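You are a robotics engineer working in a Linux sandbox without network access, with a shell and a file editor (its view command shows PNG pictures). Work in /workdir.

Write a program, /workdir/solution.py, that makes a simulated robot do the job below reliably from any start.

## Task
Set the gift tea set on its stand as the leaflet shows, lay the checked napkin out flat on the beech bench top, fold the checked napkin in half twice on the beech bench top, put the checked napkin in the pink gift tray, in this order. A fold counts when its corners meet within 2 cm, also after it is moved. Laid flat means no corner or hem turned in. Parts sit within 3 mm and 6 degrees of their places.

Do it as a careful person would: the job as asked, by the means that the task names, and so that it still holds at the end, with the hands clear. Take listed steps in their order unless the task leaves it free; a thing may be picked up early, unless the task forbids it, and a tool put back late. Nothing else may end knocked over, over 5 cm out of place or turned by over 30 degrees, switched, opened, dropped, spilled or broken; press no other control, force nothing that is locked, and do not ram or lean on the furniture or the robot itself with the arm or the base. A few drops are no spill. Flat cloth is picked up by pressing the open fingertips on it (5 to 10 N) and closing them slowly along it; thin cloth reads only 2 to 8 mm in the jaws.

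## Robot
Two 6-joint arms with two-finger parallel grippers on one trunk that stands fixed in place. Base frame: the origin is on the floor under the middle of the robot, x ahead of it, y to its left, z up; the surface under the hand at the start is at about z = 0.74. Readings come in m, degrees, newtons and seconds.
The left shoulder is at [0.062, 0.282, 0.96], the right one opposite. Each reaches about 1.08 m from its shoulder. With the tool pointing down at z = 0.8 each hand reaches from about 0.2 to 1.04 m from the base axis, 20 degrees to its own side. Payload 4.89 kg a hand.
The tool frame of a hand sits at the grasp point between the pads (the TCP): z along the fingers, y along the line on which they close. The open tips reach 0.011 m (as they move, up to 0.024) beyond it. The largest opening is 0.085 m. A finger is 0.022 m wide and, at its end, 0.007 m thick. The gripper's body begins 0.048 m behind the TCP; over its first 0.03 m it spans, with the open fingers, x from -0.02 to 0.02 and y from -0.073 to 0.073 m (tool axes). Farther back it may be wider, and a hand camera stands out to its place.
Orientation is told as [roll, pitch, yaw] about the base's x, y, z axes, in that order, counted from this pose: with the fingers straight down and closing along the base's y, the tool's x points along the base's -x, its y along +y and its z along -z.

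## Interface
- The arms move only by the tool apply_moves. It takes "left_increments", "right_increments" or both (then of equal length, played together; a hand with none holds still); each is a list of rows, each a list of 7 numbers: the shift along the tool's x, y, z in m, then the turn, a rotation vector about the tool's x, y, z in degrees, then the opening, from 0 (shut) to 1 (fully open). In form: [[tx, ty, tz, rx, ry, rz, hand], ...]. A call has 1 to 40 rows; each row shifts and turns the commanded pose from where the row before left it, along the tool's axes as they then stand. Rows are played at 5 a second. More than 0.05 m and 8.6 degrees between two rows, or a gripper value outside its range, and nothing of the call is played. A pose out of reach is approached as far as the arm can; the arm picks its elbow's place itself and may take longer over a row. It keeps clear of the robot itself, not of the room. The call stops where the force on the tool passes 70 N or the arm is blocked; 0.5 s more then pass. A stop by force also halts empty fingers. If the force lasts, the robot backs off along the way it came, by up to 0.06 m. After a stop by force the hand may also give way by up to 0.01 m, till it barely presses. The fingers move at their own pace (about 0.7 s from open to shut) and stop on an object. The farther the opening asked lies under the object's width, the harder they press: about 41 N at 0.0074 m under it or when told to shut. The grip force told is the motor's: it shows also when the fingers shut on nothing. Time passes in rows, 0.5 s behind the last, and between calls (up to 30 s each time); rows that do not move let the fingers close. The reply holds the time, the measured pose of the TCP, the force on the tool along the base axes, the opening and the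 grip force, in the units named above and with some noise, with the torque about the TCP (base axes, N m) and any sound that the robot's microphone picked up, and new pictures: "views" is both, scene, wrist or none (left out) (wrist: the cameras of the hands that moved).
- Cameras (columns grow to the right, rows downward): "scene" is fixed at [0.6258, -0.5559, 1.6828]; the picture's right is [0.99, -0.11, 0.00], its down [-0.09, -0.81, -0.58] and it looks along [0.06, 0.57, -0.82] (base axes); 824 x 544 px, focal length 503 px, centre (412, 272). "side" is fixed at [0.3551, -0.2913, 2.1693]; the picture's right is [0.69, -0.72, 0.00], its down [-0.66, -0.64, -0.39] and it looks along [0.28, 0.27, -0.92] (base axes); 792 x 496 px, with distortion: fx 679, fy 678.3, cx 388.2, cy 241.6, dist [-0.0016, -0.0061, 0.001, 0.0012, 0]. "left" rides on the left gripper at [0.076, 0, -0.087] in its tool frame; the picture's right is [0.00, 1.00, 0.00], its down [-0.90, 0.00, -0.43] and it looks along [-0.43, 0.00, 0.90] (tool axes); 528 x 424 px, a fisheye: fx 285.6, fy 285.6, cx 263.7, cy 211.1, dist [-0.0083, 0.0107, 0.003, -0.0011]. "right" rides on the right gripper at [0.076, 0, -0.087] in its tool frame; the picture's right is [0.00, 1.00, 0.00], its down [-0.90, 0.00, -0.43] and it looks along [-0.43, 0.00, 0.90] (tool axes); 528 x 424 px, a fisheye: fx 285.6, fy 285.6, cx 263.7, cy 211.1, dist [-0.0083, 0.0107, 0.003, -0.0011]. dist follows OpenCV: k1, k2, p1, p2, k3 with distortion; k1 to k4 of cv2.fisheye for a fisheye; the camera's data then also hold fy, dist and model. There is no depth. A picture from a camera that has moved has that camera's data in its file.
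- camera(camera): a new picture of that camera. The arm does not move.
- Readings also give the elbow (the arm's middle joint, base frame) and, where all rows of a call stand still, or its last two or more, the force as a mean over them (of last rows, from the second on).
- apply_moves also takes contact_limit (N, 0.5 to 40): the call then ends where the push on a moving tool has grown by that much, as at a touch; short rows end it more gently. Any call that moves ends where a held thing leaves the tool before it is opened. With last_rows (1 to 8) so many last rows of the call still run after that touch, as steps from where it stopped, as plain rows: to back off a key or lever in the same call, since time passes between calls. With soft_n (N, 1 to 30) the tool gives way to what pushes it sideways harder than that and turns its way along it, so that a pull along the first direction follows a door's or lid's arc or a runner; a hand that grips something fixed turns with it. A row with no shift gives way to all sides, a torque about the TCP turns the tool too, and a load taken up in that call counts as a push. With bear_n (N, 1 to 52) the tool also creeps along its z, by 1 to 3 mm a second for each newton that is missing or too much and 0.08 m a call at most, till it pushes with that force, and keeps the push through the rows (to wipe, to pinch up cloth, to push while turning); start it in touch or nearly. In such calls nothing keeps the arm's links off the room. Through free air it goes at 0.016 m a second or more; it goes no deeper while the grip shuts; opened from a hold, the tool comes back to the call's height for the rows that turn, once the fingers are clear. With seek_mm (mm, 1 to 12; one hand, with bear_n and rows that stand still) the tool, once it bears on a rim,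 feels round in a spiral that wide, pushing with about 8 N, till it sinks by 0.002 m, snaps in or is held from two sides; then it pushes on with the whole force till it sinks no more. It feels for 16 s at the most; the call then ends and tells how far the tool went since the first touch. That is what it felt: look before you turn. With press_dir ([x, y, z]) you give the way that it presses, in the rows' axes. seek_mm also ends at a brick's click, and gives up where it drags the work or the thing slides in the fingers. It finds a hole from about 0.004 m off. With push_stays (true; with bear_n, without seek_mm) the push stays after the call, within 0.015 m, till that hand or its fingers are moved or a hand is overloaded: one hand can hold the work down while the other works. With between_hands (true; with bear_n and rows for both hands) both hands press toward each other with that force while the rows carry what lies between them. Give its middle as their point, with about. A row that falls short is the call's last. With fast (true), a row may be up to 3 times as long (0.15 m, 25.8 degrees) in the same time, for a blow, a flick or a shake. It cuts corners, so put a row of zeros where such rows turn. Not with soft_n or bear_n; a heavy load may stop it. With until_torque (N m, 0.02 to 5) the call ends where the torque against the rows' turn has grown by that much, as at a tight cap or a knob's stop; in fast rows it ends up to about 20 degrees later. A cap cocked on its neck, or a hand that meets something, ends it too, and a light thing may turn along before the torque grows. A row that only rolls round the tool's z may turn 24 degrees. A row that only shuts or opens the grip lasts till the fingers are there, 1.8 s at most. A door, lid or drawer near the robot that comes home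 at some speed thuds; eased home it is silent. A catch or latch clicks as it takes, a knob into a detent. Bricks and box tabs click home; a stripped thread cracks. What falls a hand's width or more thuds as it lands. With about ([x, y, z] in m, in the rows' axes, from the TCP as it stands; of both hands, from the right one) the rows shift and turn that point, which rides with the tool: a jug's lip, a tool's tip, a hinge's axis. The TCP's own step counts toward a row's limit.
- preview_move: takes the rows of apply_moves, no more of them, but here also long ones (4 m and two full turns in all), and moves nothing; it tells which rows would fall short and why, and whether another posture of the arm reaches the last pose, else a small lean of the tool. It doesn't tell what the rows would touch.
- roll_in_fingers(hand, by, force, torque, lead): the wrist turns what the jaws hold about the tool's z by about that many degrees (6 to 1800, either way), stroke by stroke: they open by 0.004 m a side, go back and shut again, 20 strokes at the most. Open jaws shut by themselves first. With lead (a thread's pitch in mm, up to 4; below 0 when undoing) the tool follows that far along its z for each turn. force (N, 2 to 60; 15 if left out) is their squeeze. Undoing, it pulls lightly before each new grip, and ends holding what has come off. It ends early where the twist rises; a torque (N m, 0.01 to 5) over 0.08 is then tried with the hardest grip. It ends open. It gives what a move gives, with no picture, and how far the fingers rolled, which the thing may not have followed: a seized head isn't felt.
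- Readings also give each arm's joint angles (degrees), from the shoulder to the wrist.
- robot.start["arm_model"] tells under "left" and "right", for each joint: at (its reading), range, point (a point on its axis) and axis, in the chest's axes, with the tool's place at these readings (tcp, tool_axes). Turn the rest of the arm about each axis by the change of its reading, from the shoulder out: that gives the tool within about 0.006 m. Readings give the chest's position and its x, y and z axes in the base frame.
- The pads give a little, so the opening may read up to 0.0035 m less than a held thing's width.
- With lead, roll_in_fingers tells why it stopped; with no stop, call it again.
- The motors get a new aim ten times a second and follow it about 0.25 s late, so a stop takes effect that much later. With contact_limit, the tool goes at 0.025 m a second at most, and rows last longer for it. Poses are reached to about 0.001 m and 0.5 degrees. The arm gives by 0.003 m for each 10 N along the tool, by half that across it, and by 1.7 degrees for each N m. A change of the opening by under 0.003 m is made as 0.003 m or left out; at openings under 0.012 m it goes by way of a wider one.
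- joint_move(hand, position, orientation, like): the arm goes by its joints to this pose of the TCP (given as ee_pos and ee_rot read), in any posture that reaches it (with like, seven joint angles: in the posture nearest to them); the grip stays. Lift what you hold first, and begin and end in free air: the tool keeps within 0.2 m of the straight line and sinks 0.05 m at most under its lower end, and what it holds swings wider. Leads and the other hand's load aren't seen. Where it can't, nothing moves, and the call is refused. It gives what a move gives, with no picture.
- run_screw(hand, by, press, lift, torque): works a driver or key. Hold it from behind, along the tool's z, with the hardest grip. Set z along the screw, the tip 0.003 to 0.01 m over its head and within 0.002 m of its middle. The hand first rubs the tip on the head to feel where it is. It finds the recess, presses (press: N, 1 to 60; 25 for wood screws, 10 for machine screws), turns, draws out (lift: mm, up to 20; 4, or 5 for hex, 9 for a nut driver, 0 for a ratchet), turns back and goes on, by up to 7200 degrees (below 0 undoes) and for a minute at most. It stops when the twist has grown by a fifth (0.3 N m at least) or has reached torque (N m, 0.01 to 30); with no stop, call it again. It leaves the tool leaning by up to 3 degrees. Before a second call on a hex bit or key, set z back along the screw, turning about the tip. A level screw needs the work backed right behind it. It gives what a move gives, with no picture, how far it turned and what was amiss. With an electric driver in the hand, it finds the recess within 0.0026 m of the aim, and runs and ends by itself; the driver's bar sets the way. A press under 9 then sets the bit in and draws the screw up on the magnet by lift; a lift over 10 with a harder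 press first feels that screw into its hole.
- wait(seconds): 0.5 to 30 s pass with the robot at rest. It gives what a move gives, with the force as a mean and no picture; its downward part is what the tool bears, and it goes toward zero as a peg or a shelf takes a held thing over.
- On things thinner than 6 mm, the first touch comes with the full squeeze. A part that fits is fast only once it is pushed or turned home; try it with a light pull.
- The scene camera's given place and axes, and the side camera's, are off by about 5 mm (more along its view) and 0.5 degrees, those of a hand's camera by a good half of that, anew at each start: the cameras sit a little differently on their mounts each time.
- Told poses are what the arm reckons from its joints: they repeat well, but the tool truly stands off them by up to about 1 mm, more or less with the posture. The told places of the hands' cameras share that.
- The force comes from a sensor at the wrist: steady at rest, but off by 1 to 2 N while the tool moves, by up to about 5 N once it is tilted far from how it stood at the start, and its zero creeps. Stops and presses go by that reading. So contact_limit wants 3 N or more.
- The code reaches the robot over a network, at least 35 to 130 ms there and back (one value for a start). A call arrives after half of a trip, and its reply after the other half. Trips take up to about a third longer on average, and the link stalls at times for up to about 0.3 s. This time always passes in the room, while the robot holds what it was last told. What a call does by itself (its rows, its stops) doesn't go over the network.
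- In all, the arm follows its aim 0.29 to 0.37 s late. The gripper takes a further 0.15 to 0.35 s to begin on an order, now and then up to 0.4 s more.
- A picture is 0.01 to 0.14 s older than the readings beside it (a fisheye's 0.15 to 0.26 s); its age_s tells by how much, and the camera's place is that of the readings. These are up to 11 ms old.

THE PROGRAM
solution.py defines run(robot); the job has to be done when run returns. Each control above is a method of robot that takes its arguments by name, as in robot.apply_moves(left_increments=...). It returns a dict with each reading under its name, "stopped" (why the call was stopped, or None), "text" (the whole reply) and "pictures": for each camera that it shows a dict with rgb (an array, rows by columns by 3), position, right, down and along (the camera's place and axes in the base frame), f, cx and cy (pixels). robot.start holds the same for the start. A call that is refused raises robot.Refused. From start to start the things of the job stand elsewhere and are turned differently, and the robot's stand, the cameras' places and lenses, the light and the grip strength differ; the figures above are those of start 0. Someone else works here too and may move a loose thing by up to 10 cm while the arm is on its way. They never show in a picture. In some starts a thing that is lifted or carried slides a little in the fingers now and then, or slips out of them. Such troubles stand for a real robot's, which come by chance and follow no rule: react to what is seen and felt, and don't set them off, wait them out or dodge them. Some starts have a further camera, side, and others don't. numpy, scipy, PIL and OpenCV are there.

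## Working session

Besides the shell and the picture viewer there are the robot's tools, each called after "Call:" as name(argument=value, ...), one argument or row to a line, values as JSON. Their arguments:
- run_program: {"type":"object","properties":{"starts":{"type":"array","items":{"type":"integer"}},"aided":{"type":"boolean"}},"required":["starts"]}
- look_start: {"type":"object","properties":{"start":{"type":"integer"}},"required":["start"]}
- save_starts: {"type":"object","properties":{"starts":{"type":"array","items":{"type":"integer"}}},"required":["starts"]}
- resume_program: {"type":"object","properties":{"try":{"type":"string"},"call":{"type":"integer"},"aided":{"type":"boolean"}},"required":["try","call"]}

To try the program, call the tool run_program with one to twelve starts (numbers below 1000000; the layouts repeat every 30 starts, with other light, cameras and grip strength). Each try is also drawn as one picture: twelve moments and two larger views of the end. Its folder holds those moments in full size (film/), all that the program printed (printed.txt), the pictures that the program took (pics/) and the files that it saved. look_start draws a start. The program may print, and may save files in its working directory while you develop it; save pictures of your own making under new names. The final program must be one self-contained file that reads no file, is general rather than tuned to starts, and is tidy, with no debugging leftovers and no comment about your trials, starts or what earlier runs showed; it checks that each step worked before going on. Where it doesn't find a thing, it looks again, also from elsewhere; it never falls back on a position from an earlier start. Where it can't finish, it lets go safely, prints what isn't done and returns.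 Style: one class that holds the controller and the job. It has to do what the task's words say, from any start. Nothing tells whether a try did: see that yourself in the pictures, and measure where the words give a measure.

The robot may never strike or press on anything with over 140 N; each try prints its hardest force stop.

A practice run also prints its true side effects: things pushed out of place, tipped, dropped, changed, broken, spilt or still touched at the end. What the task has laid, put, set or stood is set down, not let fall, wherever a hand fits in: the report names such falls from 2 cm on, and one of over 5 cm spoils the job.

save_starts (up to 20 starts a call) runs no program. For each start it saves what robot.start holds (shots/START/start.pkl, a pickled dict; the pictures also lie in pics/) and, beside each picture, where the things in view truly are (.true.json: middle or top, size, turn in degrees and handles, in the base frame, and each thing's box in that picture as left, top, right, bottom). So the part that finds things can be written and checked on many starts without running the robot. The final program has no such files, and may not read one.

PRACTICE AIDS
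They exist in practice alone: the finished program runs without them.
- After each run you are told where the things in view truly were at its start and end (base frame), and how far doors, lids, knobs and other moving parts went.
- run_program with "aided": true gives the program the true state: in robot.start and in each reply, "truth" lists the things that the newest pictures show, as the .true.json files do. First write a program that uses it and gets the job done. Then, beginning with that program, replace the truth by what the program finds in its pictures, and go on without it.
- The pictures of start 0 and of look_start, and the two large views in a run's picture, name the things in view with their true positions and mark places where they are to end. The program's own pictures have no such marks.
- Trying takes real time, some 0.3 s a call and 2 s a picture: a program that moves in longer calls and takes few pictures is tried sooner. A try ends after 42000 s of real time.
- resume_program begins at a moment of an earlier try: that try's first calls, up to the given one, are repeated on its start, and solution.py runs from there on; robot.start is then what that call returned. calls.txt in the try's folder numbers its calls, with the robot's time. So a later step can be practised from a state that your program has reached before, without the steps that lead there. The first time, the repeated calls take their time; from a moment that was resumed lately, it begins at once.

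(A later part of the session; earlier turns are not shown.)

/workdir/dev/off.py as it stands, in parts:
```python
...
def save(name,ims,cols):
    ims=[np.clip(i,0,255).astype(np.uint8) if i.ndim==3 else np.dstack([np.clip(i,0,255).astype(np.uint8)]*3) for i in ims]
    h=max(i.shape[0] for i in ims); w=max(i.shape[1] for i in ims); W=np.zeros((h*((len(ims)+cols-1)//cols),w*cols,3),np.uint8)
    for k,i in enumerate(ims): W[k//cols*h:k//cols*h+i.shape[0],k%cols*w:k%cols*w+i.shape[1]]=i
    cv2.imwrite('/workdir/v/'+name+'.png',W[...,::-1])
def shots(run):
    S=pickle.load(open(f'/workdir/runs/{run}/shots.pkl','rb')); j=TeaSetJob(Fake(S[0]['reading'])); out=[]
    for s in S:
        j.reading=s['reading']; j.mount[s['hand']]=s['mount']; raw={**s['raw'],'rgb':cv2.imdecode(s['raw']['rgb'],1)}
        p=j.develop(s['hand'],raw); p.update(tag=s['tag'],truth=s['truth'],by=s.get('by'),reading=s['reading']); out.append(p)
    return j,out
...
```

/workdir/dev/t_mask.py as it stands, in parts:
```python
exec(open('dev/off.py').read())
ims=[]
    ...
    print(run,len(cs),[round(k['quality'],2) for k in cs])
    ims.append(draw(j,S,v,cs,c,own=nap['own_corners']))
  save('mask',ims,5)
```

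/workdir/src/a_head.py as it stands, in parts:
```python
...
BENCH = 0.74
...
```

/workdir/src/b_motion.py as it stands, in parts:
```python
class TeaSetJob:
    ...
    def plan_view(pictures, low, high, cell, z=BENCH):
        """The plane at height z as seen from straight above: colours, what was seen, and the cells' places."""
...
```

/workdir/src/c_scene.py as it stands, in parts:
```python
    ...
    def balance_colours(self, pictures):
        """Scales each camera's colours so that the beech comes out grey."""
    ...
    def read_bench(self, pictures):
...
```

Call:
run_program(
  starts=[0,3,7,11,24,25],
  aided=true,
)

```text
start 0: the program ran to its end; ended at 483 s after 212 calls; force stops 0; side effects: ts tray was pushed out of place; picture: runs/022_start0/film.png
truly, at the start (base frame, m): tea set stand middle [0.565, 0.295, 0.747], turned -86.0 degrees; gift teapot middle [0.808, 0.175, 0.757], turned 9.0 degrees; coiled teapot lid middle [0.752, 0.293, 0.759], turned -90.0 degrees; gift teacup middle [0.757, 0.474, 0.756], turned 49.0 degrees; gift teacup middle [0.673, 0.411, 0.764], turned -32.0 degrees; gift teacup middle [0.68, 0.241, 0.764], turned -102.0 degrees; gift teacup middle [0.789, 0.416, 0.764], turned 83.0 degrees; checked napkin middle [0.654, 0.094, 0.761], its own corners [[0.59, 0.073, 0.74], [0.684, 0.013, 0.745], [0.765, 0.105, 0.741], [0.559, 0.181, 0.741]], 34% lying open; beech bench top top [0.83, 0.245, 0.74], turned -90.0 degrees; tray top [0.625, -0.258, 0.744], turned -87.0 degrees; pink gift tray middle [0.625, -0.258, 0.751], turned -87.0 degrees; board of tea things middle [0.72, 0.345, 0.746], turned -90.0 degrees
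truly, at the end (base frame, m): tea set stand middle [0.565, 0.295, 0.747], turned -86.0 degrees; gift teapot middle [0.841, 0.2, 0.756], turned 18.0 degrees; coiled teapot lid middle [0.752, 0.293, 0.759], turned -90.0 degrees; gift teacup middle [0.757, 0.474, 0.756], turned 49.0 degrees; gift teacup middle [0.673, 0.411, 0.764], turned -32.0 degrees; gift teacup middle [0.68, 0.241, 0.764], turned -102.0 degrees; gift teacup middle [0.789, 0.416, 0.764], turned 83.0 degrees; checked napkin middle [0.645, -0.048, 0.741], its own corners [[0.497, -0.191, 0.741], [0.508, 0.09, 0.748], [0.788, 0.094, 0.752], [0.781, -0.183, 0.758]], 98% lying open; beech bench top top [0.83, 0.245, 0.74], turned -90.0 degrees; tray top [1.003, -0.246, 0.744], turned -90.0 degrees; pink gift tray middle [1.003, -0.246, 0.751], turned -90.0 degrees; board of tea things middle [0.72, 0.345, 0.746], turned -90.0 degrees
Traceback (most recent call last):
  File "solution.py", line 1000, in run
    try: main(j)
         ~~~~^^^
  File "solution.py", line 1006, in main
    print(j.lay_out().round(3).tolist())
          ~~~~~~~~~^^
  File "solution.py", line 967, in lay_out
    raise Trouble("the napkin could not be laid flat")
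<run_path>.Trouble: the napkin could not be laid flat

start 3: the program ran to its end; ended at 594 s after 240 calls; force stops 0; side effects: ts tray was pushed out of place; picture: runs/022_start3/film.png
truly, at the start (base frame, m): tea set stand middle [0.435, 0.298, 0.747], turned -100.0 degrees; gift teapot middle [0.568, 0.258, 0.777], turned 143.0 degrees; coiled teapot lid middle [0.67, 0.167, 0.752], turned -143.0 degrees; gift teacup middle [0.584, 0.383, 0.764], turned -90.0 degrees; gift teacup middle [0.584, 0.325, 0.764], turned -90.0 degrees; gift teacup middle [0.679, 0.24, 0.764], turned -71.0 degrees; gift teacup middle [0.556, 0.166, 0.756], turned -141.0 degrees; checked napkin middle [0.624, 0.056, 0.756], its own corners [[0.549, 0.047, 0.741], [0.661, -0.007, 0.741], [0.733, 0.07, 0.741], [0.557, 0.153, 0.741]], 28% lying open; beech bench top top [0.73, 0.195, 0.74], turned -90.0 degrees; tray top [0.536, -0.187, 0.744], turned -66.0 degrees; board of tea things middle [0.62, 0.295, 0.746], turned -90.0 degrees; pink gift tray middle [0.536, -0.187, 0.751], turned -66.0 degrees; tea set leaflet middle [0.948, 0.191, 0.873], turned -86.0 degrees
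truly, at the end (base frame, m): tea set stand middle [0.435, 0.298, 0.747], turned -100.0 degrees; gift teapot middle [0.568, 0.258, 0.777], turned 143.0 degrees; coiled teapot lid middle [0.67, 0.167, 0.752], turned -143.0 degrees; gift teacup middle [0.584, 0.383, 0.764], turned -90.0 degrees; gift teacup middle [0.584, 0.325, 0.764], turned -90.0 degrees; gift teacup middle [0.679, 0.24, 0.764], turned -71.0 degrees; gift teacup middle [0.556, 0.166, 0.756], turned -141.0 degrees; checked napkin middle [0.547, -0.061, 0.742], its own corners [[0.417, -0.211, 0.752], [0.67, -0.169, 0.751], [0.682, 0.093, 0.746], [0.4, 0.072, 0.742]], 97% lying open; beech bench top top [0.73, 0.195, 0.74], turned -90.0 degrees; tray top [0.901, -0.297, 0.744], turned -90.0 degrees; board of tea things middle [0.62, 0.295, 0.746], turned -90.0 degrees; pink gift tray middle [0.901, -0.297, 0.751], turned -90.0 degrees; tea set leaflet middle [0.948, 0.191, 0.873], turned -86.0 degrees
Traceback (most recent call last):
  File "solution.py", line 1000, in run
    try: main(j)
         ~~~~^^^
  File "solution.py", line 1006, in main
    print(j.lay_out().round(3).tolist())
          ~~~~~~~~~^^
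  File "solution.py", line 967, in lay_out
    raise Trouble("the napkin could not be laid flat")
<run_path>.Trouble: the napkin could not be laid flat

start 7: the program ran to its end; ended at 213 s after 85 calls; force stops 0; side effects: ts tray was pushed out of place; picture: runs/022_start7/film.png
truly, at the start (base frame, m): tea set stand middle [0.527, 0.438, 0.747], turned -99.0 degrees; gift teapot middle [0.864, 0.465, 0.761], turned -101.0 degrees; coiled teapot lid middle [0.826, 0.341, 0.748], turned -32.0 degrees; gift teacup middle [0.637, 0.512, 0.757], turned 57.0 degrees; gift teacup middle [0.789, 0.286, 0.764], turned 132.0 degrees; gift teacup middle [0.669, 0.371, 0.764], turned -177.0 degrees; gift teacup middle [0.745, 0.34, 0.764], turned -179.0 degrees; checked napkin middle [0.661, 0.104, 0.758], its own corners [[0.612, 0.091, 0.743], [0.716, 0.054, 0.741], [0.759, 0.141, 0.741], [0.572, 0.182, 0.741]], 27% lying open; beech bench top top [0.83, 0.295, 0.74], turned -90.0 degrees; tray top [0.655, -0.167, 0.744], turned -84.0 degrees; pink gift tray middle [0.655, -0.167, 0.751], turned -84.0 degrees; board of tea things middle [0.72, 0.395, 0.746], turned -90.0 degrees
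truly, at the end (base frame, m): tea set stand middle [0.527, 0.438, 0.747], turned -99.0 degrees; gift teapot middle [0.864, 0.465, 0.761], turned -101.0 degrees; coiled teapot lid middle [0.826, 0.341, 0.748], turned -32.0 degrees; gift teacup middle [0.637, 0.512, 0.757], turned 57.0 degrees; gift teacup middle [0.789, 0.286, 0.764], turned 132.0 degrees; gift teacup middle [0.669, 0.371, 0.764], turned -177.0 degrees; gift teacup middle [0.745, 0.34, 0.764], turned -179.0 degrees; checked napkin middle [0.644, -0.029, 0.741], its own corners [[0.775, 0.123, 0.75], [0.488, 0.105, 0.745], [0.509, -0.186, 0.744], [0.797, -0.162, 0.741]], 99% lying open; beech bench top top [0.83, 0.295, 0.74], turned -90.0 degrees; tray top [1.002, -0.199, 0.744], turned -90.0 degrees; pink gift tray middle [1.002, -0.199, 0.751], turned -90.0 degrees; tea set leaflet middle [1.044, 0.206, 0.873], turned -70.0 degrees
[[0.78, 0.134, 0.742], [0.487, 0.113, 0.742], [0.512, -0.18, 0.742], [0.804, -0.158, 0.742]]

start 11: the program ran to its end; ended at 358 s after 135 calls; force stops 0; side effects: ts tray was pushed out of place; picture: runs/022_start11/film.png
truly, at the start (base frame, m): tea set stand middle [0.547, 0.324, 0.747], turned 89.0 degrees; gift teapot middle [0.771, 0.421, 0.777], turned 100.0 degrees; coiled teapot lid middle [0.752, 0.293, 0.759], turned -90.0 degrees; gift teacup middle [0.721, 0.472, 0.756], turned 45.0 degrees; gift teacup middle [0.748, 0.247, 0.764], turned 176.0 degrees; gift teacup middle [0.651, 0.456, 0.764], turned 143.0 degrees; gift teacup middle [0.684, 0.259, 0.764], turned -90.0 degrees; checked napkin middle [0.725, 0.069, 0.757], its own corners [[0.648, 0.063, 0.742], [0.753, 0.003, 0.742], [0.857, 0.048, 0.741],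 [0.661, 0.177, 0.741]], 31% lying open; beech bench top top [0.83, 0.245, 0.74], turned -90.0 degrees; tray top [0.624, -0.191, 0.744], turned -121.0 degrees; pink gift tray middle [0.624, -0.191, 0.751], turned -121.0 degrees; board of tea things middle [0.72, 0.345, 0.746], turned -90.0 degrees
truly, at the end (base frame, m): tea set stand middle [0.547, 0.324, 0.747], turned 89.0 degrees; gift teapot middle [0.771, 0.421, 0.777], turned 100.0 degrees; coiled teapot lid middle [0.752, 0.293, 0.759], turned -90.0 degrees; gift teacup middle [0.721, 0.472, 0.756], turned 45.0 degrees; gift teacup middle [0.748, 0.247, 0.764], turned 176.0 degrees; gift teacup middle [0.651, 0.456, 0.764], turned 143.0 degrees; gift teacup middle [0.684, 0.259, 0.764], turned -90.0 degrees; checked napkin middle [0.642, -0.012, 0.741], its own corners [[0.498, 0.133, 0.745], [0.496, -0.155, 0.741], [0.786, -0.151, 0.745], [0.787, 0.127, 0.747]], 100% lying open; beech bench top top [0.83, 0.245, 0.74], turned -90.0 degrees; tray top [1.007, -0.249, 0.744], turned -90.0 degrees
[[0.492, 0.139, 0.742], [0.49, -0.159, 0.742], [0.782, -0.16, 0.742], [0.787, 0.132, 0.742]]

start 24: the program ran to its end; ended at 738 s after 279 calls; force stops 0; side effects: ts tray was pushed out of place; picture: runs/022_start24/film.png
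truly, at the start (base frame, m): tea set stand middle [0.536, 0.322, 0.747], turned 58.0 degrees; gift teapot middle [0.759, 0.503, 0.758], turned 4.0 degrees; coiled teapot lid middle [0.752, 0.293, 0.759], turned -90.0 degrees; gift teacup middle [0.639, 0.463, 0.758], turned 51.0 degrees; gift teacup middle [0.743, 0.349, 0.764], turned 95.0 degrees; gift teacup middle [0.684, 0.41, 0.764], turned 173.0 degrees; gift teacup middle [0.739, 0.237, 0.764], turned -19.0 degrees; checked napkin middle [0.656, 0.107, 0.758], its own corners [[0.598, 0.101, 0.741], [0.677, 0.03, 0.743], [0.755, 0.092, 0.741], [0.591, 0.214, 0.741]], 29% lying open; beech bench top top [0.83, 0.245, 0.74], turned -90.0 degrees; tray top [0.621, -0.122, 0.744], turned -100.0 degrees; pink gift tray middle [0.621, -0.122, 0.751], turned -100.0 degrees; board of tea things middle [0.72, 0.345, 0.746], turned -90.0 degrees
truly, at the end (base frame, m): tea set stand middle [0.536, 0.322, 0.747], turned 58.0 degrees; gift teapot middle [0.759, 0.503, 0.758], turned 4.0 degrees; coiled teapot lid middle [0.752, 0.293, 0.759], turned -90.0 degrees; gift teacup middle [0.639, 0.463, 0.758], turned 51.0 degrees; gift teacup middle [0.743, 0.349, 0.764], turned 95.0 degrees; gift teacup middle [0.684, 0.41, 0.764], turned 173.0 degrees; gift teacup middle [0.739, 0.237, 0.764], turned -19.0 degrees; checked napkin middle [0.648, -0.042, 0.741], its own corners [[0.501, 0.094, 0.744], [0.513, -0.188, 0.749], [0.795, -0.175, 0.741], [0.777, 0.098, 0.751]], 97% lying open; beech bench top top [0.83, 0.245, 0.74], turned -90.0 degrees; tray top [1.005, -0.249, 0.744], turned -90.0 degrees; pink gift tray middle [1.005, -0.249, 0.751], turned -90.0 degrees; board of tea things middle [0.72, 0.345,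 0.746], turned -90.0 degrees
Traceback (most recent call last):
  File "solution.py", line 1000, in run
    try: main(j)
         ~~~~^^^
  File "solution.py", line 1006, in main
    print(j.lay_out().round(3).tolist())
          ~~~~~~~~~^^
  File "solution.py", line 967, in lay_out
    raise Trouble("the napkin could not be laid flat")
<run_path>.Trouble: the napkin could not be laid flat

start 25: the program ran to its end; ended at 304 s after 122 calls; force stops 0; side effects: ts tray was pushed out of place; picture: runs/022_start25/film.png
truly, at the start (base frame, m): tea set stand middle [0.497, 0.329, 0.747], turned -74.0 degrees; gift teapot middle [0.717, 0.409, 0.777], turned -6.0 degrees; coiled teapot lid middle [0.702, 0.343, 0.759], turned -90.0 degrees; gift teacup middle [0.733, 0.521, 0.758], turned -39.0 degrees; gift teacup middle [0.634, 0.425, 0.764], turned -90.0 degrees; gift teacup middle [0.634, 0.367, 0.764], turned -90.0 degrees; gift teacup middle [0.587, 0.485, 0.757], turned -62.0 degrees; checked napkin middle [0.652, 0.143, 0.757], its own corners [[0.586, 0.147, 0.741], [0.7, 0.094, 0.744], [0.76, 0.119, 0.741], [0.587, 0.24, 0.741]], 29% lying open; beech bench top top [0.78, 0.295, 0.74], turned -90.0 degrees; tray top [0.589, -0.106, 0.744], turned -98.0 degrees; pink gift tray middle [0.589, -0.106, 0.751], turned -98.0 degrees; board of tea things middle [0.67, 0.395, 0.746], turned -90.0 degrees
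truly, at the end (base frame, m): tea set stand middle [0.497, 0.329, 0.747], turned -74.0 degrees; gift teapot middle [0.717, 0.409, 0.777], turned -6.0 degrees; coiled teapot lid middle [0.702, 0.343, 0.759], turned -90.0 degrees; gift teacup middle [0.733, 0.521, 0.758], turned -39.0 degrees; gift teacup middle [0.634, 0.425, 0.764], turned -90.0 degrees; gift teacup middle [0.634, 0.367, 0.764], turned -90.0 degrees; gift teacup middle [0.587, 0.485, 0.757], turned -62.0 degrees; checked napkin middle [0.595, 0.004, 0.741], its own corners [[0.74, -0.137, 0.741], [0.451, -0.139, 0.741], [0.451, 0.155, 0.741], [0.741, 0.148, 0.753]], 100% lying open; beech bench top top [0.78, 0.295, 0.74], turned -90.0 degrees; tray top [0.953, -0.194, 0.744], turned -90.0 degrees
[[0.447, 0.152, 0.742], [0.445, -0.145, 0.742], [0.737, -0.145, 0.742], [0.741, 0.149, 0.742]]
```

```bash
cd /workdir; for s in 0 3 ; do echo == $s; cut -c1-230 runs/022_start$s/log.txt | grep -v "^ *\[" | grep -v "shot.*pinch" | head -70; done
```

```text
== 0
2.2 shot 0 left ['overview', 'survey', 'main'] 
2.2 shot 1 right ['overview', 'survey', 'main'] 
5.1 shot 2 left ['overview', 'survey', 'main'] 
5.1 shot 3 right ['overview', 'survey', 'main'] 
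11.3 shot 4 right ['look', 'see_tray', 'slide_tray'] 
34.4 shot 5 right ['look', 'see_tray', 'slide_tray'] 
38.3 shot 6 left ['look', 'see_napkin', 'lay_out'] ([[0.59, 0.073, 0.74], [0.684, 0.013, 0.745], [0.765, 0.105, 0.741], [0.559, 0.181, 0.741]], 0.34)
38.3 area 0.3344791666666667 {'points': array([[ 0.8181,  0.2051,  0.742 ],
38.3 pair [(array([0.7615, 0.1054, 0.742 ]), array([-0.8165,  0.5773,  0.    ])), (array([0.5883, 0.0031, 0.742 ]), array([ 0.7494,  0.6621, -0.    ]))]
53.6 pinched {'left': (0.0015, 13.9), 'right': (0.0021, 12.6)}
80.7 gap 0.26600000000000007 [-0.75 -0.7  -0.7  -0.5  -0.55 -0.45 -0.7  -0.05 -0.25  0.25] (90, 30, 45, 45) {'left': np.float64(1.0), 'right': np.float64(1.0)}
93.4 shot 9 left ['look', 'see_napkin', 'lay_out'] ([[0.728, -0.24, 0.746], [0.524, -0.037, 0.741], [0.77, 0.092, 0.745], [0.619, -0.097, 0.742]], 0.56)
93.4 area 0.544375 {'points': array([[ 0.7711,  0.0984,  0.742 ],
93.4 pair [(array([ 0.5231, -0.0354,  0.742 ]), array([ 0.9877, -0.1564, -0.    ])), (array([ 0.7274, -0.2389,  0.742 ]), array([-0.2011,  0.9796,  0.    ]))]
107.3 pinched {'left': (0.0021, 8.9), 'right': (0.0015, 41.2)}
122.4 gap 0.256 [-0.65 -0.85 -0.25 -0.6   0.7 ] (90, 30, 45, 45) {'left': np.float64(1.0), 'right': np.float64(-1.0)}
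135.1 shot 12 left ['look', 'see_napkin', 'lay_out'] ([[0.779, -0.181, 0.741], [0.761, 0.08, 0.757], [0.499, 0.115, 0.741], [0.497, -0.167, 0.741]], 0.97)
135.1 area 0.9537152777777779 {'points': array([[ 0.4957,  0.1226,  0.742 ],
172.1 shot 13 left ['look', 'see_napkin', 'lay_out'] ([[0.779, -0.181, 0.741], [0.785, 0.1, 0.756], [0.499, 0.115, 0.741], [0.497, -0.167, 0.741]], 0.98)
172.1 area 0.96359375 {'points': array([[ 0.4954,  0.1229,  0.742 ],
192.8 shot 14 left ['look', 'see_napkin', 'lay_out'] ([[0.779, -0.181, 0.741], [0.785, 0.1, 0.756], [0.499, 0.115, 0.741], [0.497, -0.167, 0.741]], 0.98)
192.8 area 0.9616145833333334 {'points': array([[ 0.5026,  0.1241,  0.742 ],
211.3 shot 15 left ['look', 'see_napkin', 'lay_out'] ([[0.779, -0.181, 0.741], [0.785, 0.1, 0.756], [0.499, 0.115, 0.741], [0.497, -0.167, 0.741]], 0.98)
211.3 area 0.9606944444444444 {'points': array([[ 0.5012,  0.1247,  0.742 ],
211.3 pair [(array([0.5021, 0.1159, 0.742 ]), array([ 0.754 , -0.6569, -0.    ])), (array([ 0.5023, -0.1626,  0.742 ]), array([0.6883, 0.7255, 0.    ]))]
226.2 pinched {'left': (0.0021, 13.6), 'right': (0.0021, 41.0)}
238.4 gap 0.24800000000000003 [-0.4  -0.5  -0.35  0.8 ] (90, 30, 45, 45) {'left': np.float64(1.0), 'right': np.float64(-1.0)}
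251.1 shot 18 left ['look', 'see_napkin', 'lay_out'] ([[0.502, -0.194, 0.741], [0.499, 0.09, 0.744], [0.782, 0.093, 0.755], [0.768, -0.163, 0.751]], 0.98)
251.1 area 0.9622569444444445 {'points': array([[ 0.7859,  0.1023,  0.742 ],
272.4 shot 19 left ['look', 'see_napkin', 'lay_out'] ([[0.502, -0.194, 0.741], [0.499, 0.09, 0.744], [0.782, 0.093, 0.755], [0.781, -0.177, 0.758]], 0.99)
272.4 area 0.9669791666666667 {'points': array([[ 0.7925,  0.1046,  0.742 ],
291.5 shot 20 left ['look', 'see_napkin', 'lay_out'] ([[0.502, -0.194, 0.741], [0.499, 0.09, 0.744], [0.782, 0.092, 0.755], [0.781, -0.178, 0.758]], 0.99)
291.5 area 0.9663715277777778 {'points': array([[ 0.7924,  0.1045,  0.742 ],
310.6 shot 21 left ['look', 'see_napkin', 'lay_out'] ([[0.502, -0.194, 0.741], [0.499, 0.09, 0.744], [0.782, 0.092, 0.755], [0.781, -0.178, 0.758]], 0.99)
310.6 area 0.9659548611111112 {'points': array([[ 0.7925,  0.1042,  0.742 ],
310.6 pair [(array([0.5044, 0.0926, 0.742 ]), array([ 0.7415, -0.6709,  0.    ])), (array([ 0.5056, -0.1898,  0.742 ]), array([0.6157, 0.788 , 0.    ]))]
325.6 pinched {'left': (0.0024, 8.4), 'right': (0.0021, 7.1)}
337.9 gap 0.24800000000000003 [-0.7  -0.15 -0.35  0.25] (90, 30, 45, 45) {'left': np.float64(1.0), 'right': np.float64(-1.0)}
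350.6 shot 24 left ['look', 'see_napkin', 'lay_out'] ([[0.794, -0.187, 0.808], [0.798, 0.046, 0.754], [0.533, 0.088, 0.741], [0.517, -0.197, 0.741]], 0.96)
350.6 area 1.0038194444444446 {'points': array([[ 0.5307,  0.0934,  0.742 ],
350.6 pair [(array([0.5328, 0.0893, 0.742 ]), array([ 0.6484, -0.7613, -0.    ])), (array([ 0.5161, -0.1943,  0.742 ]), array([ 0.7957,  0.6056, -0.    ]))]
355.0 TROUBLE the napkin is not where it was seen
358.3 shot 26 right ['look', 'see_napkin', 'lay_out'] ([[0.821, -0.232, 0.752], [0.814, 0.028, 0.754], [0.55, 0.072, 0.741], [0.532, -0.212, 0.741]], 0.99)
360.8 shot 27 right ['look', 'see_napkin', 'lay_out'] ([[0.821, -0.232, 0.752], [0.814, 0.028, 0.754], [0.55, 0.072, 0.741], [0.532, -0.212, 0.741]], 0.99)
360.8 area 0.9720833333333335 {'points': array([[ 0.545 ,  0.077 ,  0.742 ],
383.0 shot 28 right ['look', 'see_napkin', 'lay_out'] ([[0.822, -0.232, 0.752], [0.834, 0.048, 0.75], [0.55, 0.072, 0.741], [0.532, -0.212, 0.741]], 1.0)
383.0 area 0.9853645833333333 {'points': array([[ 0.5537,  0.0787,  0.742 ],
401.3 shot 29 right ['look', 'see_napkin', 'lay_out'] ([[0.822, -0.232, 0.752], [0.834, 0.048, 0.75], [0.55, 0.072, 0.741], [0.532, -0.212, 0.741]], 1.0)
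401.3 area 0.9862847222222223 {'points': array([[ 0.5537,  0.0788,  0.742 ],
420.3 shot 30 right ['look', 'see_napkin', 'lay_out'] ([[0.822, -0.232, 0.752], [0.834, 0.048, 0.75], [0.55, 0.072, 0.741], [0.532, -0.212, 0.741]], 1.0)
420.3 area 0.9844270833333334 {'points': array([[ 0.5535,  0.0786,  0.742 ],
420.3 pair [(array([0.5534, 0.074 , 0.742 ]), array([ 0.7052, -0.709 ,  0.    ])), (array([ 0.5376, -0.2087,  0.742 ]), array([ 0.7652,  0.6438, -0.    ]))]
438.4 pinched {'left': (0.0021, 4.6), 'right': (0.0015, 41.2)}
452.7 gap 0.256 [-0.45 -0.75 -0.05  0.35  2.6 ] (90, 30, 45, 45) {'left': np.float64(1.0), 'right': np.float64(-1.0)}
465.4 shot 33 left ['look', 'see_napkin', 'lay_out'] ([[0.497, -0.191, 0.741], [0.508, 0.09, 0.748], [0.788, 0.094, 0.752], [0.767, -0.17, 0.751]], 0.98)
465.4 area 0.9680034722222223 {'points': array([[ 0.498 ,  0.1011,  0.742 ],
483.2 Traceback (most recent call last):
  File "solution.py", line 1000, in run
    try: main(j)
         ~~~~^^^
  File "solution.py", line 1006, in main
    print(j.lay_out().round(3).tolist())
          ~~~~~~~~~^^
  File "solution.py", line 967, in lay_out
    raise Trouble("the napkin could not be laid flat")
<run_path>.Trouble: the napkin could not be laid flat

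== 3
2.5 shot 0 left ['overview', 'survey', 'main'] 
2.5 shot 1 right ['overview', 'survey', 'main'] 
5.5 shot 2 left ['overview', 'survey', 'main'] 
5.5 shot 3 right ['overview', 'survey', 'main'] 
12.5 shot 4 right ['look', 'see_tray', 'slide_tray'] 
35.5 shot 5 right ['look', 'see_tray', 'slide_tray'] 
39.5 shot 6 right ['look', 'see_napkin', 'lay_out'] ([[0.549, 0.047, 0.741], [0.661, -0.007, 0.741], [0.733, 0.07, 0.741], [0.557, 0.153, 0.741]], 0.28)
39.5 area 0.27 {'points': array([[ 0.5637,  0.1983,  0.742 ],
39.5 pair [(array([0.729 , 0.0762, 0.742 ]), array([-0.9113,  0.4118, -0.    ])), (array([ 0.5613, -0.014 ,  0.742 ]), array([0.6003, 0.7998, 0.    ]))]
51.2 pinched {'left': (0.0019, 25.7), 'right': (0.0019, 29.3)}
60.6 gap 0.202 [-1.3   0.05] (90, 30, 45, 45) {'left': np.float64(1.0), 'right': np.float64(1.0)}
73.5 shot 9 left ['look', 'see_napkin', 'lay_out'] ([[0.592, -0.143, 0.741], [0.457, -0.04, 0.741], [0.665, 0.069, 0.741], [0.514, -0.119, 0.743]], 0.42)
73.5 area 0.42619791666666673 {'points': array([[ 0.6791,  0.1022,  0.742 ],
73.5 pair [(array([0.669 , 0.0764, 0.742 ]), array([-0.503 , -0.8643, -0.    ])), (array([ 0.4549, -0.0397,  0.742 ]), array([ 0.9697, -0.2444, -0.    ]))]
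90.4 pinched {'left': (0.0022, 3.0), 'right': (0.0015, 30.3)}
103.9 gap 0.21996114198546549 [-0.9  -0.6  -0.45  0.35] (90, 30, 45, 45) {'left': np.float64(-1.0), 'right': np.float64(1.0)}
116.6 shot 12 right ['look', 'see_napkin', 'lay_out'] ([[0.394, -0.178, 0.742], [0.659, -0.145, 0.76], [0.685, 0.073, 0.742], [0.435, 0.114, 0.741]], 0.86)
116.6 area 0.8315277777777779 {'points': array([[ 0.4144,  0.1156,  0.742 ],
116.6 pair [(array([0.4308, 0.1134, 0.742 ]), array([ 0.5025, -0.8646, -0.    ])), (array([ 0.3895, -0.1781,  0.742 ]), array([ 0.7394,  0.6732, -0.    ]))]
138.0 pinched {'left': (0.0019, 7.3), 'right': (0.0019, 3.8)}
158.7 gap 0.272 [-1.05 -1.05 -0.55 -0.85 -1.15 -0.6   2.35] (90, 30, 45, 45) {'left': np.float64(1.0), 'right': np.float64(-1.0)}
171.4 shot 15 left ['look', 'see_napkin', 'lay_out'] ([[0.671, -0.196, 0.743], [0.391, -0.191, 0.741], [0.391, 0.091, 0.759], [0.671, 0.084, 0.748]], 0.98)
171.4 area 0.9847048611111111 {'points': array([[ 0.6785,  0.0963,  0.742 ],
210.2 shot 16 left ['look', 'see_napkin', 'lay_out'] ([[0.671, -0.196, 0.743], [0.391, -0.192, 0.741], [0.391, 0.091, 0.759], [0.671, 0.084, 0.748]], 0.98)
210.2 area 0.9846180555555556 {'points': array([[ 0.679 ,  0.0966,  0.742 ],
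210.2 pair [(array([0.3847, 0.0942, 0.742 ]), array([ 0.7235, -0.6904,  0.    ])), (array([ 0.3885, -0.1928,  0.742 ]), array([0.7436, 0.6686, 0.    ]))]
226.8 pinched {'left': (0.0015, 10.6), 'right': (0.0022, 7.7)}
237.0 gap 0.24000000000000002 [-1.1  -1.05 -0.05] (90, 30, 45, 45) {'left': np.float64(1.0), 'right': np.float64(-1.0)}
249.7 shot 19 left ['look', 'see_napkin', 'lay_out'] ([[0.402, -0.2, 0.75], [0.66, -0.165, 0.755], [0.681, 0.093, 0.741], [0.393, 0.088, 0.741]], 0.98)
249.7 area 0.9791319444444445 {'points': array([[ 0.6831,  0.0981,  0.742 ],
270.5 shot 20 left ['look', 'see_napkin', 'lay_out'] ([[0.402, -0.2, 0.75], [0.681, -0.184, 0.757], [0.681, 0.093, 0.741], [0.393, 0.088, 0.741]], 0.99)
270.5 area 0.9877777777777779 {'points': array([[ 0.688 ,  0.1017,  0.742 ],
289.8 shot 21 left ['look', 'see_napkin', 'lay_out'] ([[0.402, -0.2, 0.75], [0.681, -0.185, 0.757], [0.681, 0.093, 0.741], [0.393, 0.088, 0.741]], 0.99)
289.8 area 0.9879166666666668 {'points': array([[ 0.6877,  0.102 ,  0.742 ],
308.4 shot 22 left ['look', 'see_napkin', 'lay_out'] ([[0.402, -0.2, 0.75], [0.681, -0.185, 0.757], [0.681, 0.093, 0.741], [0.393, 0.088, 0.741]], 0.99)
308.4 area 0.9903645833333334 {'points': array([[ 0.6884,  0.1017,  0.742 ],
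308.4 pair [(array([0.3936, 0.0931, 0.742 ]), array([ 0.7657, -0.6432, -0.    ])), (array([ 0.3987, -0.2   ,  0.742 ]), array([0.6497, 0.7602, 0.    ]))]
323.5 pinched {'left': (0.0019, 9.1), 'right': (0.0015, 29.8)}
331.2 gap 0.232 [-1.4 -0.3] (90, 30, 45, 45) {'left': np.float64(1.0), 'right': np.float64(-1.0)}
343.9 shot 25 left ['look', 'see_napkin', 'lay_out'] ([[0.668, -0.185, 0.743], [0.396, -0.179, 0.747], [0.399, 0.107, 0.749], [0.676, 0.081, 0.749]], 0.97)
343.9 area 0.9706944444444446 {'points': array([[ 0.3902,  0.1123,  0.742 ],
381.1 shot 26 left ['look', 'see_napkin', 'lay_out'] ([[0.668, -0.185, 0.743], [0.396, -0.179, 0.747], [0.399, 0.107, 0.749], [0.681, 0.086, 0.749]], 0.97)
381.1 area 0.972482638888889 {'points': array([[ 0.3907,  0.1125,  0.742 ],
401.8 shot 27 left ['look', 'see_napkin', 'lay_out'] ([[0.675, -0.188, 0.741], [0.396, -0.179, 0.747], [0.399, 0.107, 0.749], [0.681, 0.086, 0.749]], 0.97)
401.8 area 0.9789930555555556 {'points': array([[ 0.3944,  0.1174,  0.742 ],
440.3 shot 28 left ['look', 'see_napkin', 'lay_out'] ([[0.675, -0.188, 0.741], [0.397, -0.179, 0.747], [0.399, 0.107, 0.749], [0.681, 0.087, 0.749]], 0.97)
440.3 area 0.9817881944444444 {'points': array([[ 0.3942,  0.1173,  0.742 ],
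440.3 pair [(array([0.4002, 0.113 , 0.742 ]), array([ 0.6759, -0.737 ,  0.    ])), (array([ 0.3981, -0.179 ,  0.742 ]), array([ 0.7155,  0.6986, -0.    ]))]
456.0 pinched {'left': (0.0015, 26.4), 'right': (0.0022, 15.8)}
468.2 gap 0.24800000000000003 [-1.15 -0.5  -0.95 -0.05] (90, 30, 45, 45) {'left': np.float64(1.0), 'right': np.float64(-1.0)}
481.1 shot 31 left ['look', 'see_napkin', 'lay_out'] ([[0.402, -0.202, 0.751], [0.662, -0.175, 0.755], [0.677, 0.09, 0.741], [0.398, 0.083, 0.741]], 0.99)
481.1 area 0.97875 {'points': array([[ 0.6835,  0.0915,  0.742 ],
481.1 pair [(array([0.3893, 0.0782, 0.742 ]), array([ 0.8164, -0.5776, -0.    ])), (array([ 0.3949, -0.2058,  0.742 ]), array([ 0.5803,  0.8144, -0.    ]))]
496.4 pinched {'left': (0.0022, 6.8), 'right': (0.0019, 6.1)}
506.8 gap 0.24000000000000002 [-1.05 -0.65  0.75] (90, 30, 45, 45) {'left': np.float64(1.0), 'right': np.float64(-1.0)}
519.5 shot 34 left ['look', 'see_napkin', 'lay_out'] ([[0.677, -0.19, 0.75], [0.406, -0.181, 0.749], [0.395, 0.096, 0.741], [0.663, 0.076, 0.754]], 1.0)
519.5 area 0.9812673611111111 {'points': array([[ 0.6853,  0.1028,  0.742 ],
556.6 shot 35 left ['look', 'see_napkin', 'lay_out'] ([[0.683, -0.176, 0.745], [0.41, -0.176, 0.749], [0.414, 0.102, 0.741], [0.598, 0.041, 0.758]], 0.75)
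556.6 area 0.7540625 {'points': array([[ 0.6006,  0.0345,  0.742 ],
556.6 pair [(array([0.4124, 0.1017, 0.742 ]), array([ 0.5216, -0.8532, -0.    ])), (array([ 0.4051, -0.1813,  0.742 ]), array([0.7943, 0.6075, 0.    ]))]
572.1 pinched {'left': (0.0019, 7.3), 'right': (0.0022, 8.1)}
584.5 gap 0.24800000000000003 [-0.65 -0.25 -0.15  1.1 ] (90, 30, 45, 45) {'left': np.float64(1.0), 'right': np.float64(-1.0)}
593.9 Traceback (most recent call last):
  File "solution.py", line 1000, in run
    try: main(j)
         ~~~~^^^
  File "solution.py", line 1006, in main
    print(j.lay_out().round(3).tolist())
          ~~~~~~~~~^^
  File "solution.py", line 967, in lay_out
```

```bash
cd /workdir && cat > dev/t_seq.py <<'EOF'
exec(open('dev/off.py').read())
run=sys.argv[1]; by=sys.argv[2] if len(sys.argv)>2 else 'see_napkin'
first=int(sys.argv[3]) if len(sys.argv)>3 else 0
j,P=shots(run); S=P[:4]; j.balance_colours(S); j.read_bench(S)
ims=[]
for k,p in enumerate(P):
    if by in p['by'] and k>=first and len(ims)<15:
        nap=p['truth'].get('checked napkin')
        if not nap: continue
        c=np.array(nap[0]['centre'])
        img,seen,pl=j.plan_view([p],c-0.21,c+0.21,0.0012,BENCH+0.002)
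        img=np.ascontiguousarray(np.clip(img,0,255).astype(np.uint8)[::-1,::-1])
        cv2.putText(img,'%d %s'%(k,[int(round(1000*(o[2]-0.74))) for o in sorted(nap[0]['own_corners'],key=lambda o:np.arctan2(o[1]-c[1],o[0]-c[0]))]),(5,15),0,0.5,(255,255,0))
        ims.append(img)
save('seq',ims,5)
EOF
python3 dev/t_seq.py 022_start0
```

```text
(no output)
```

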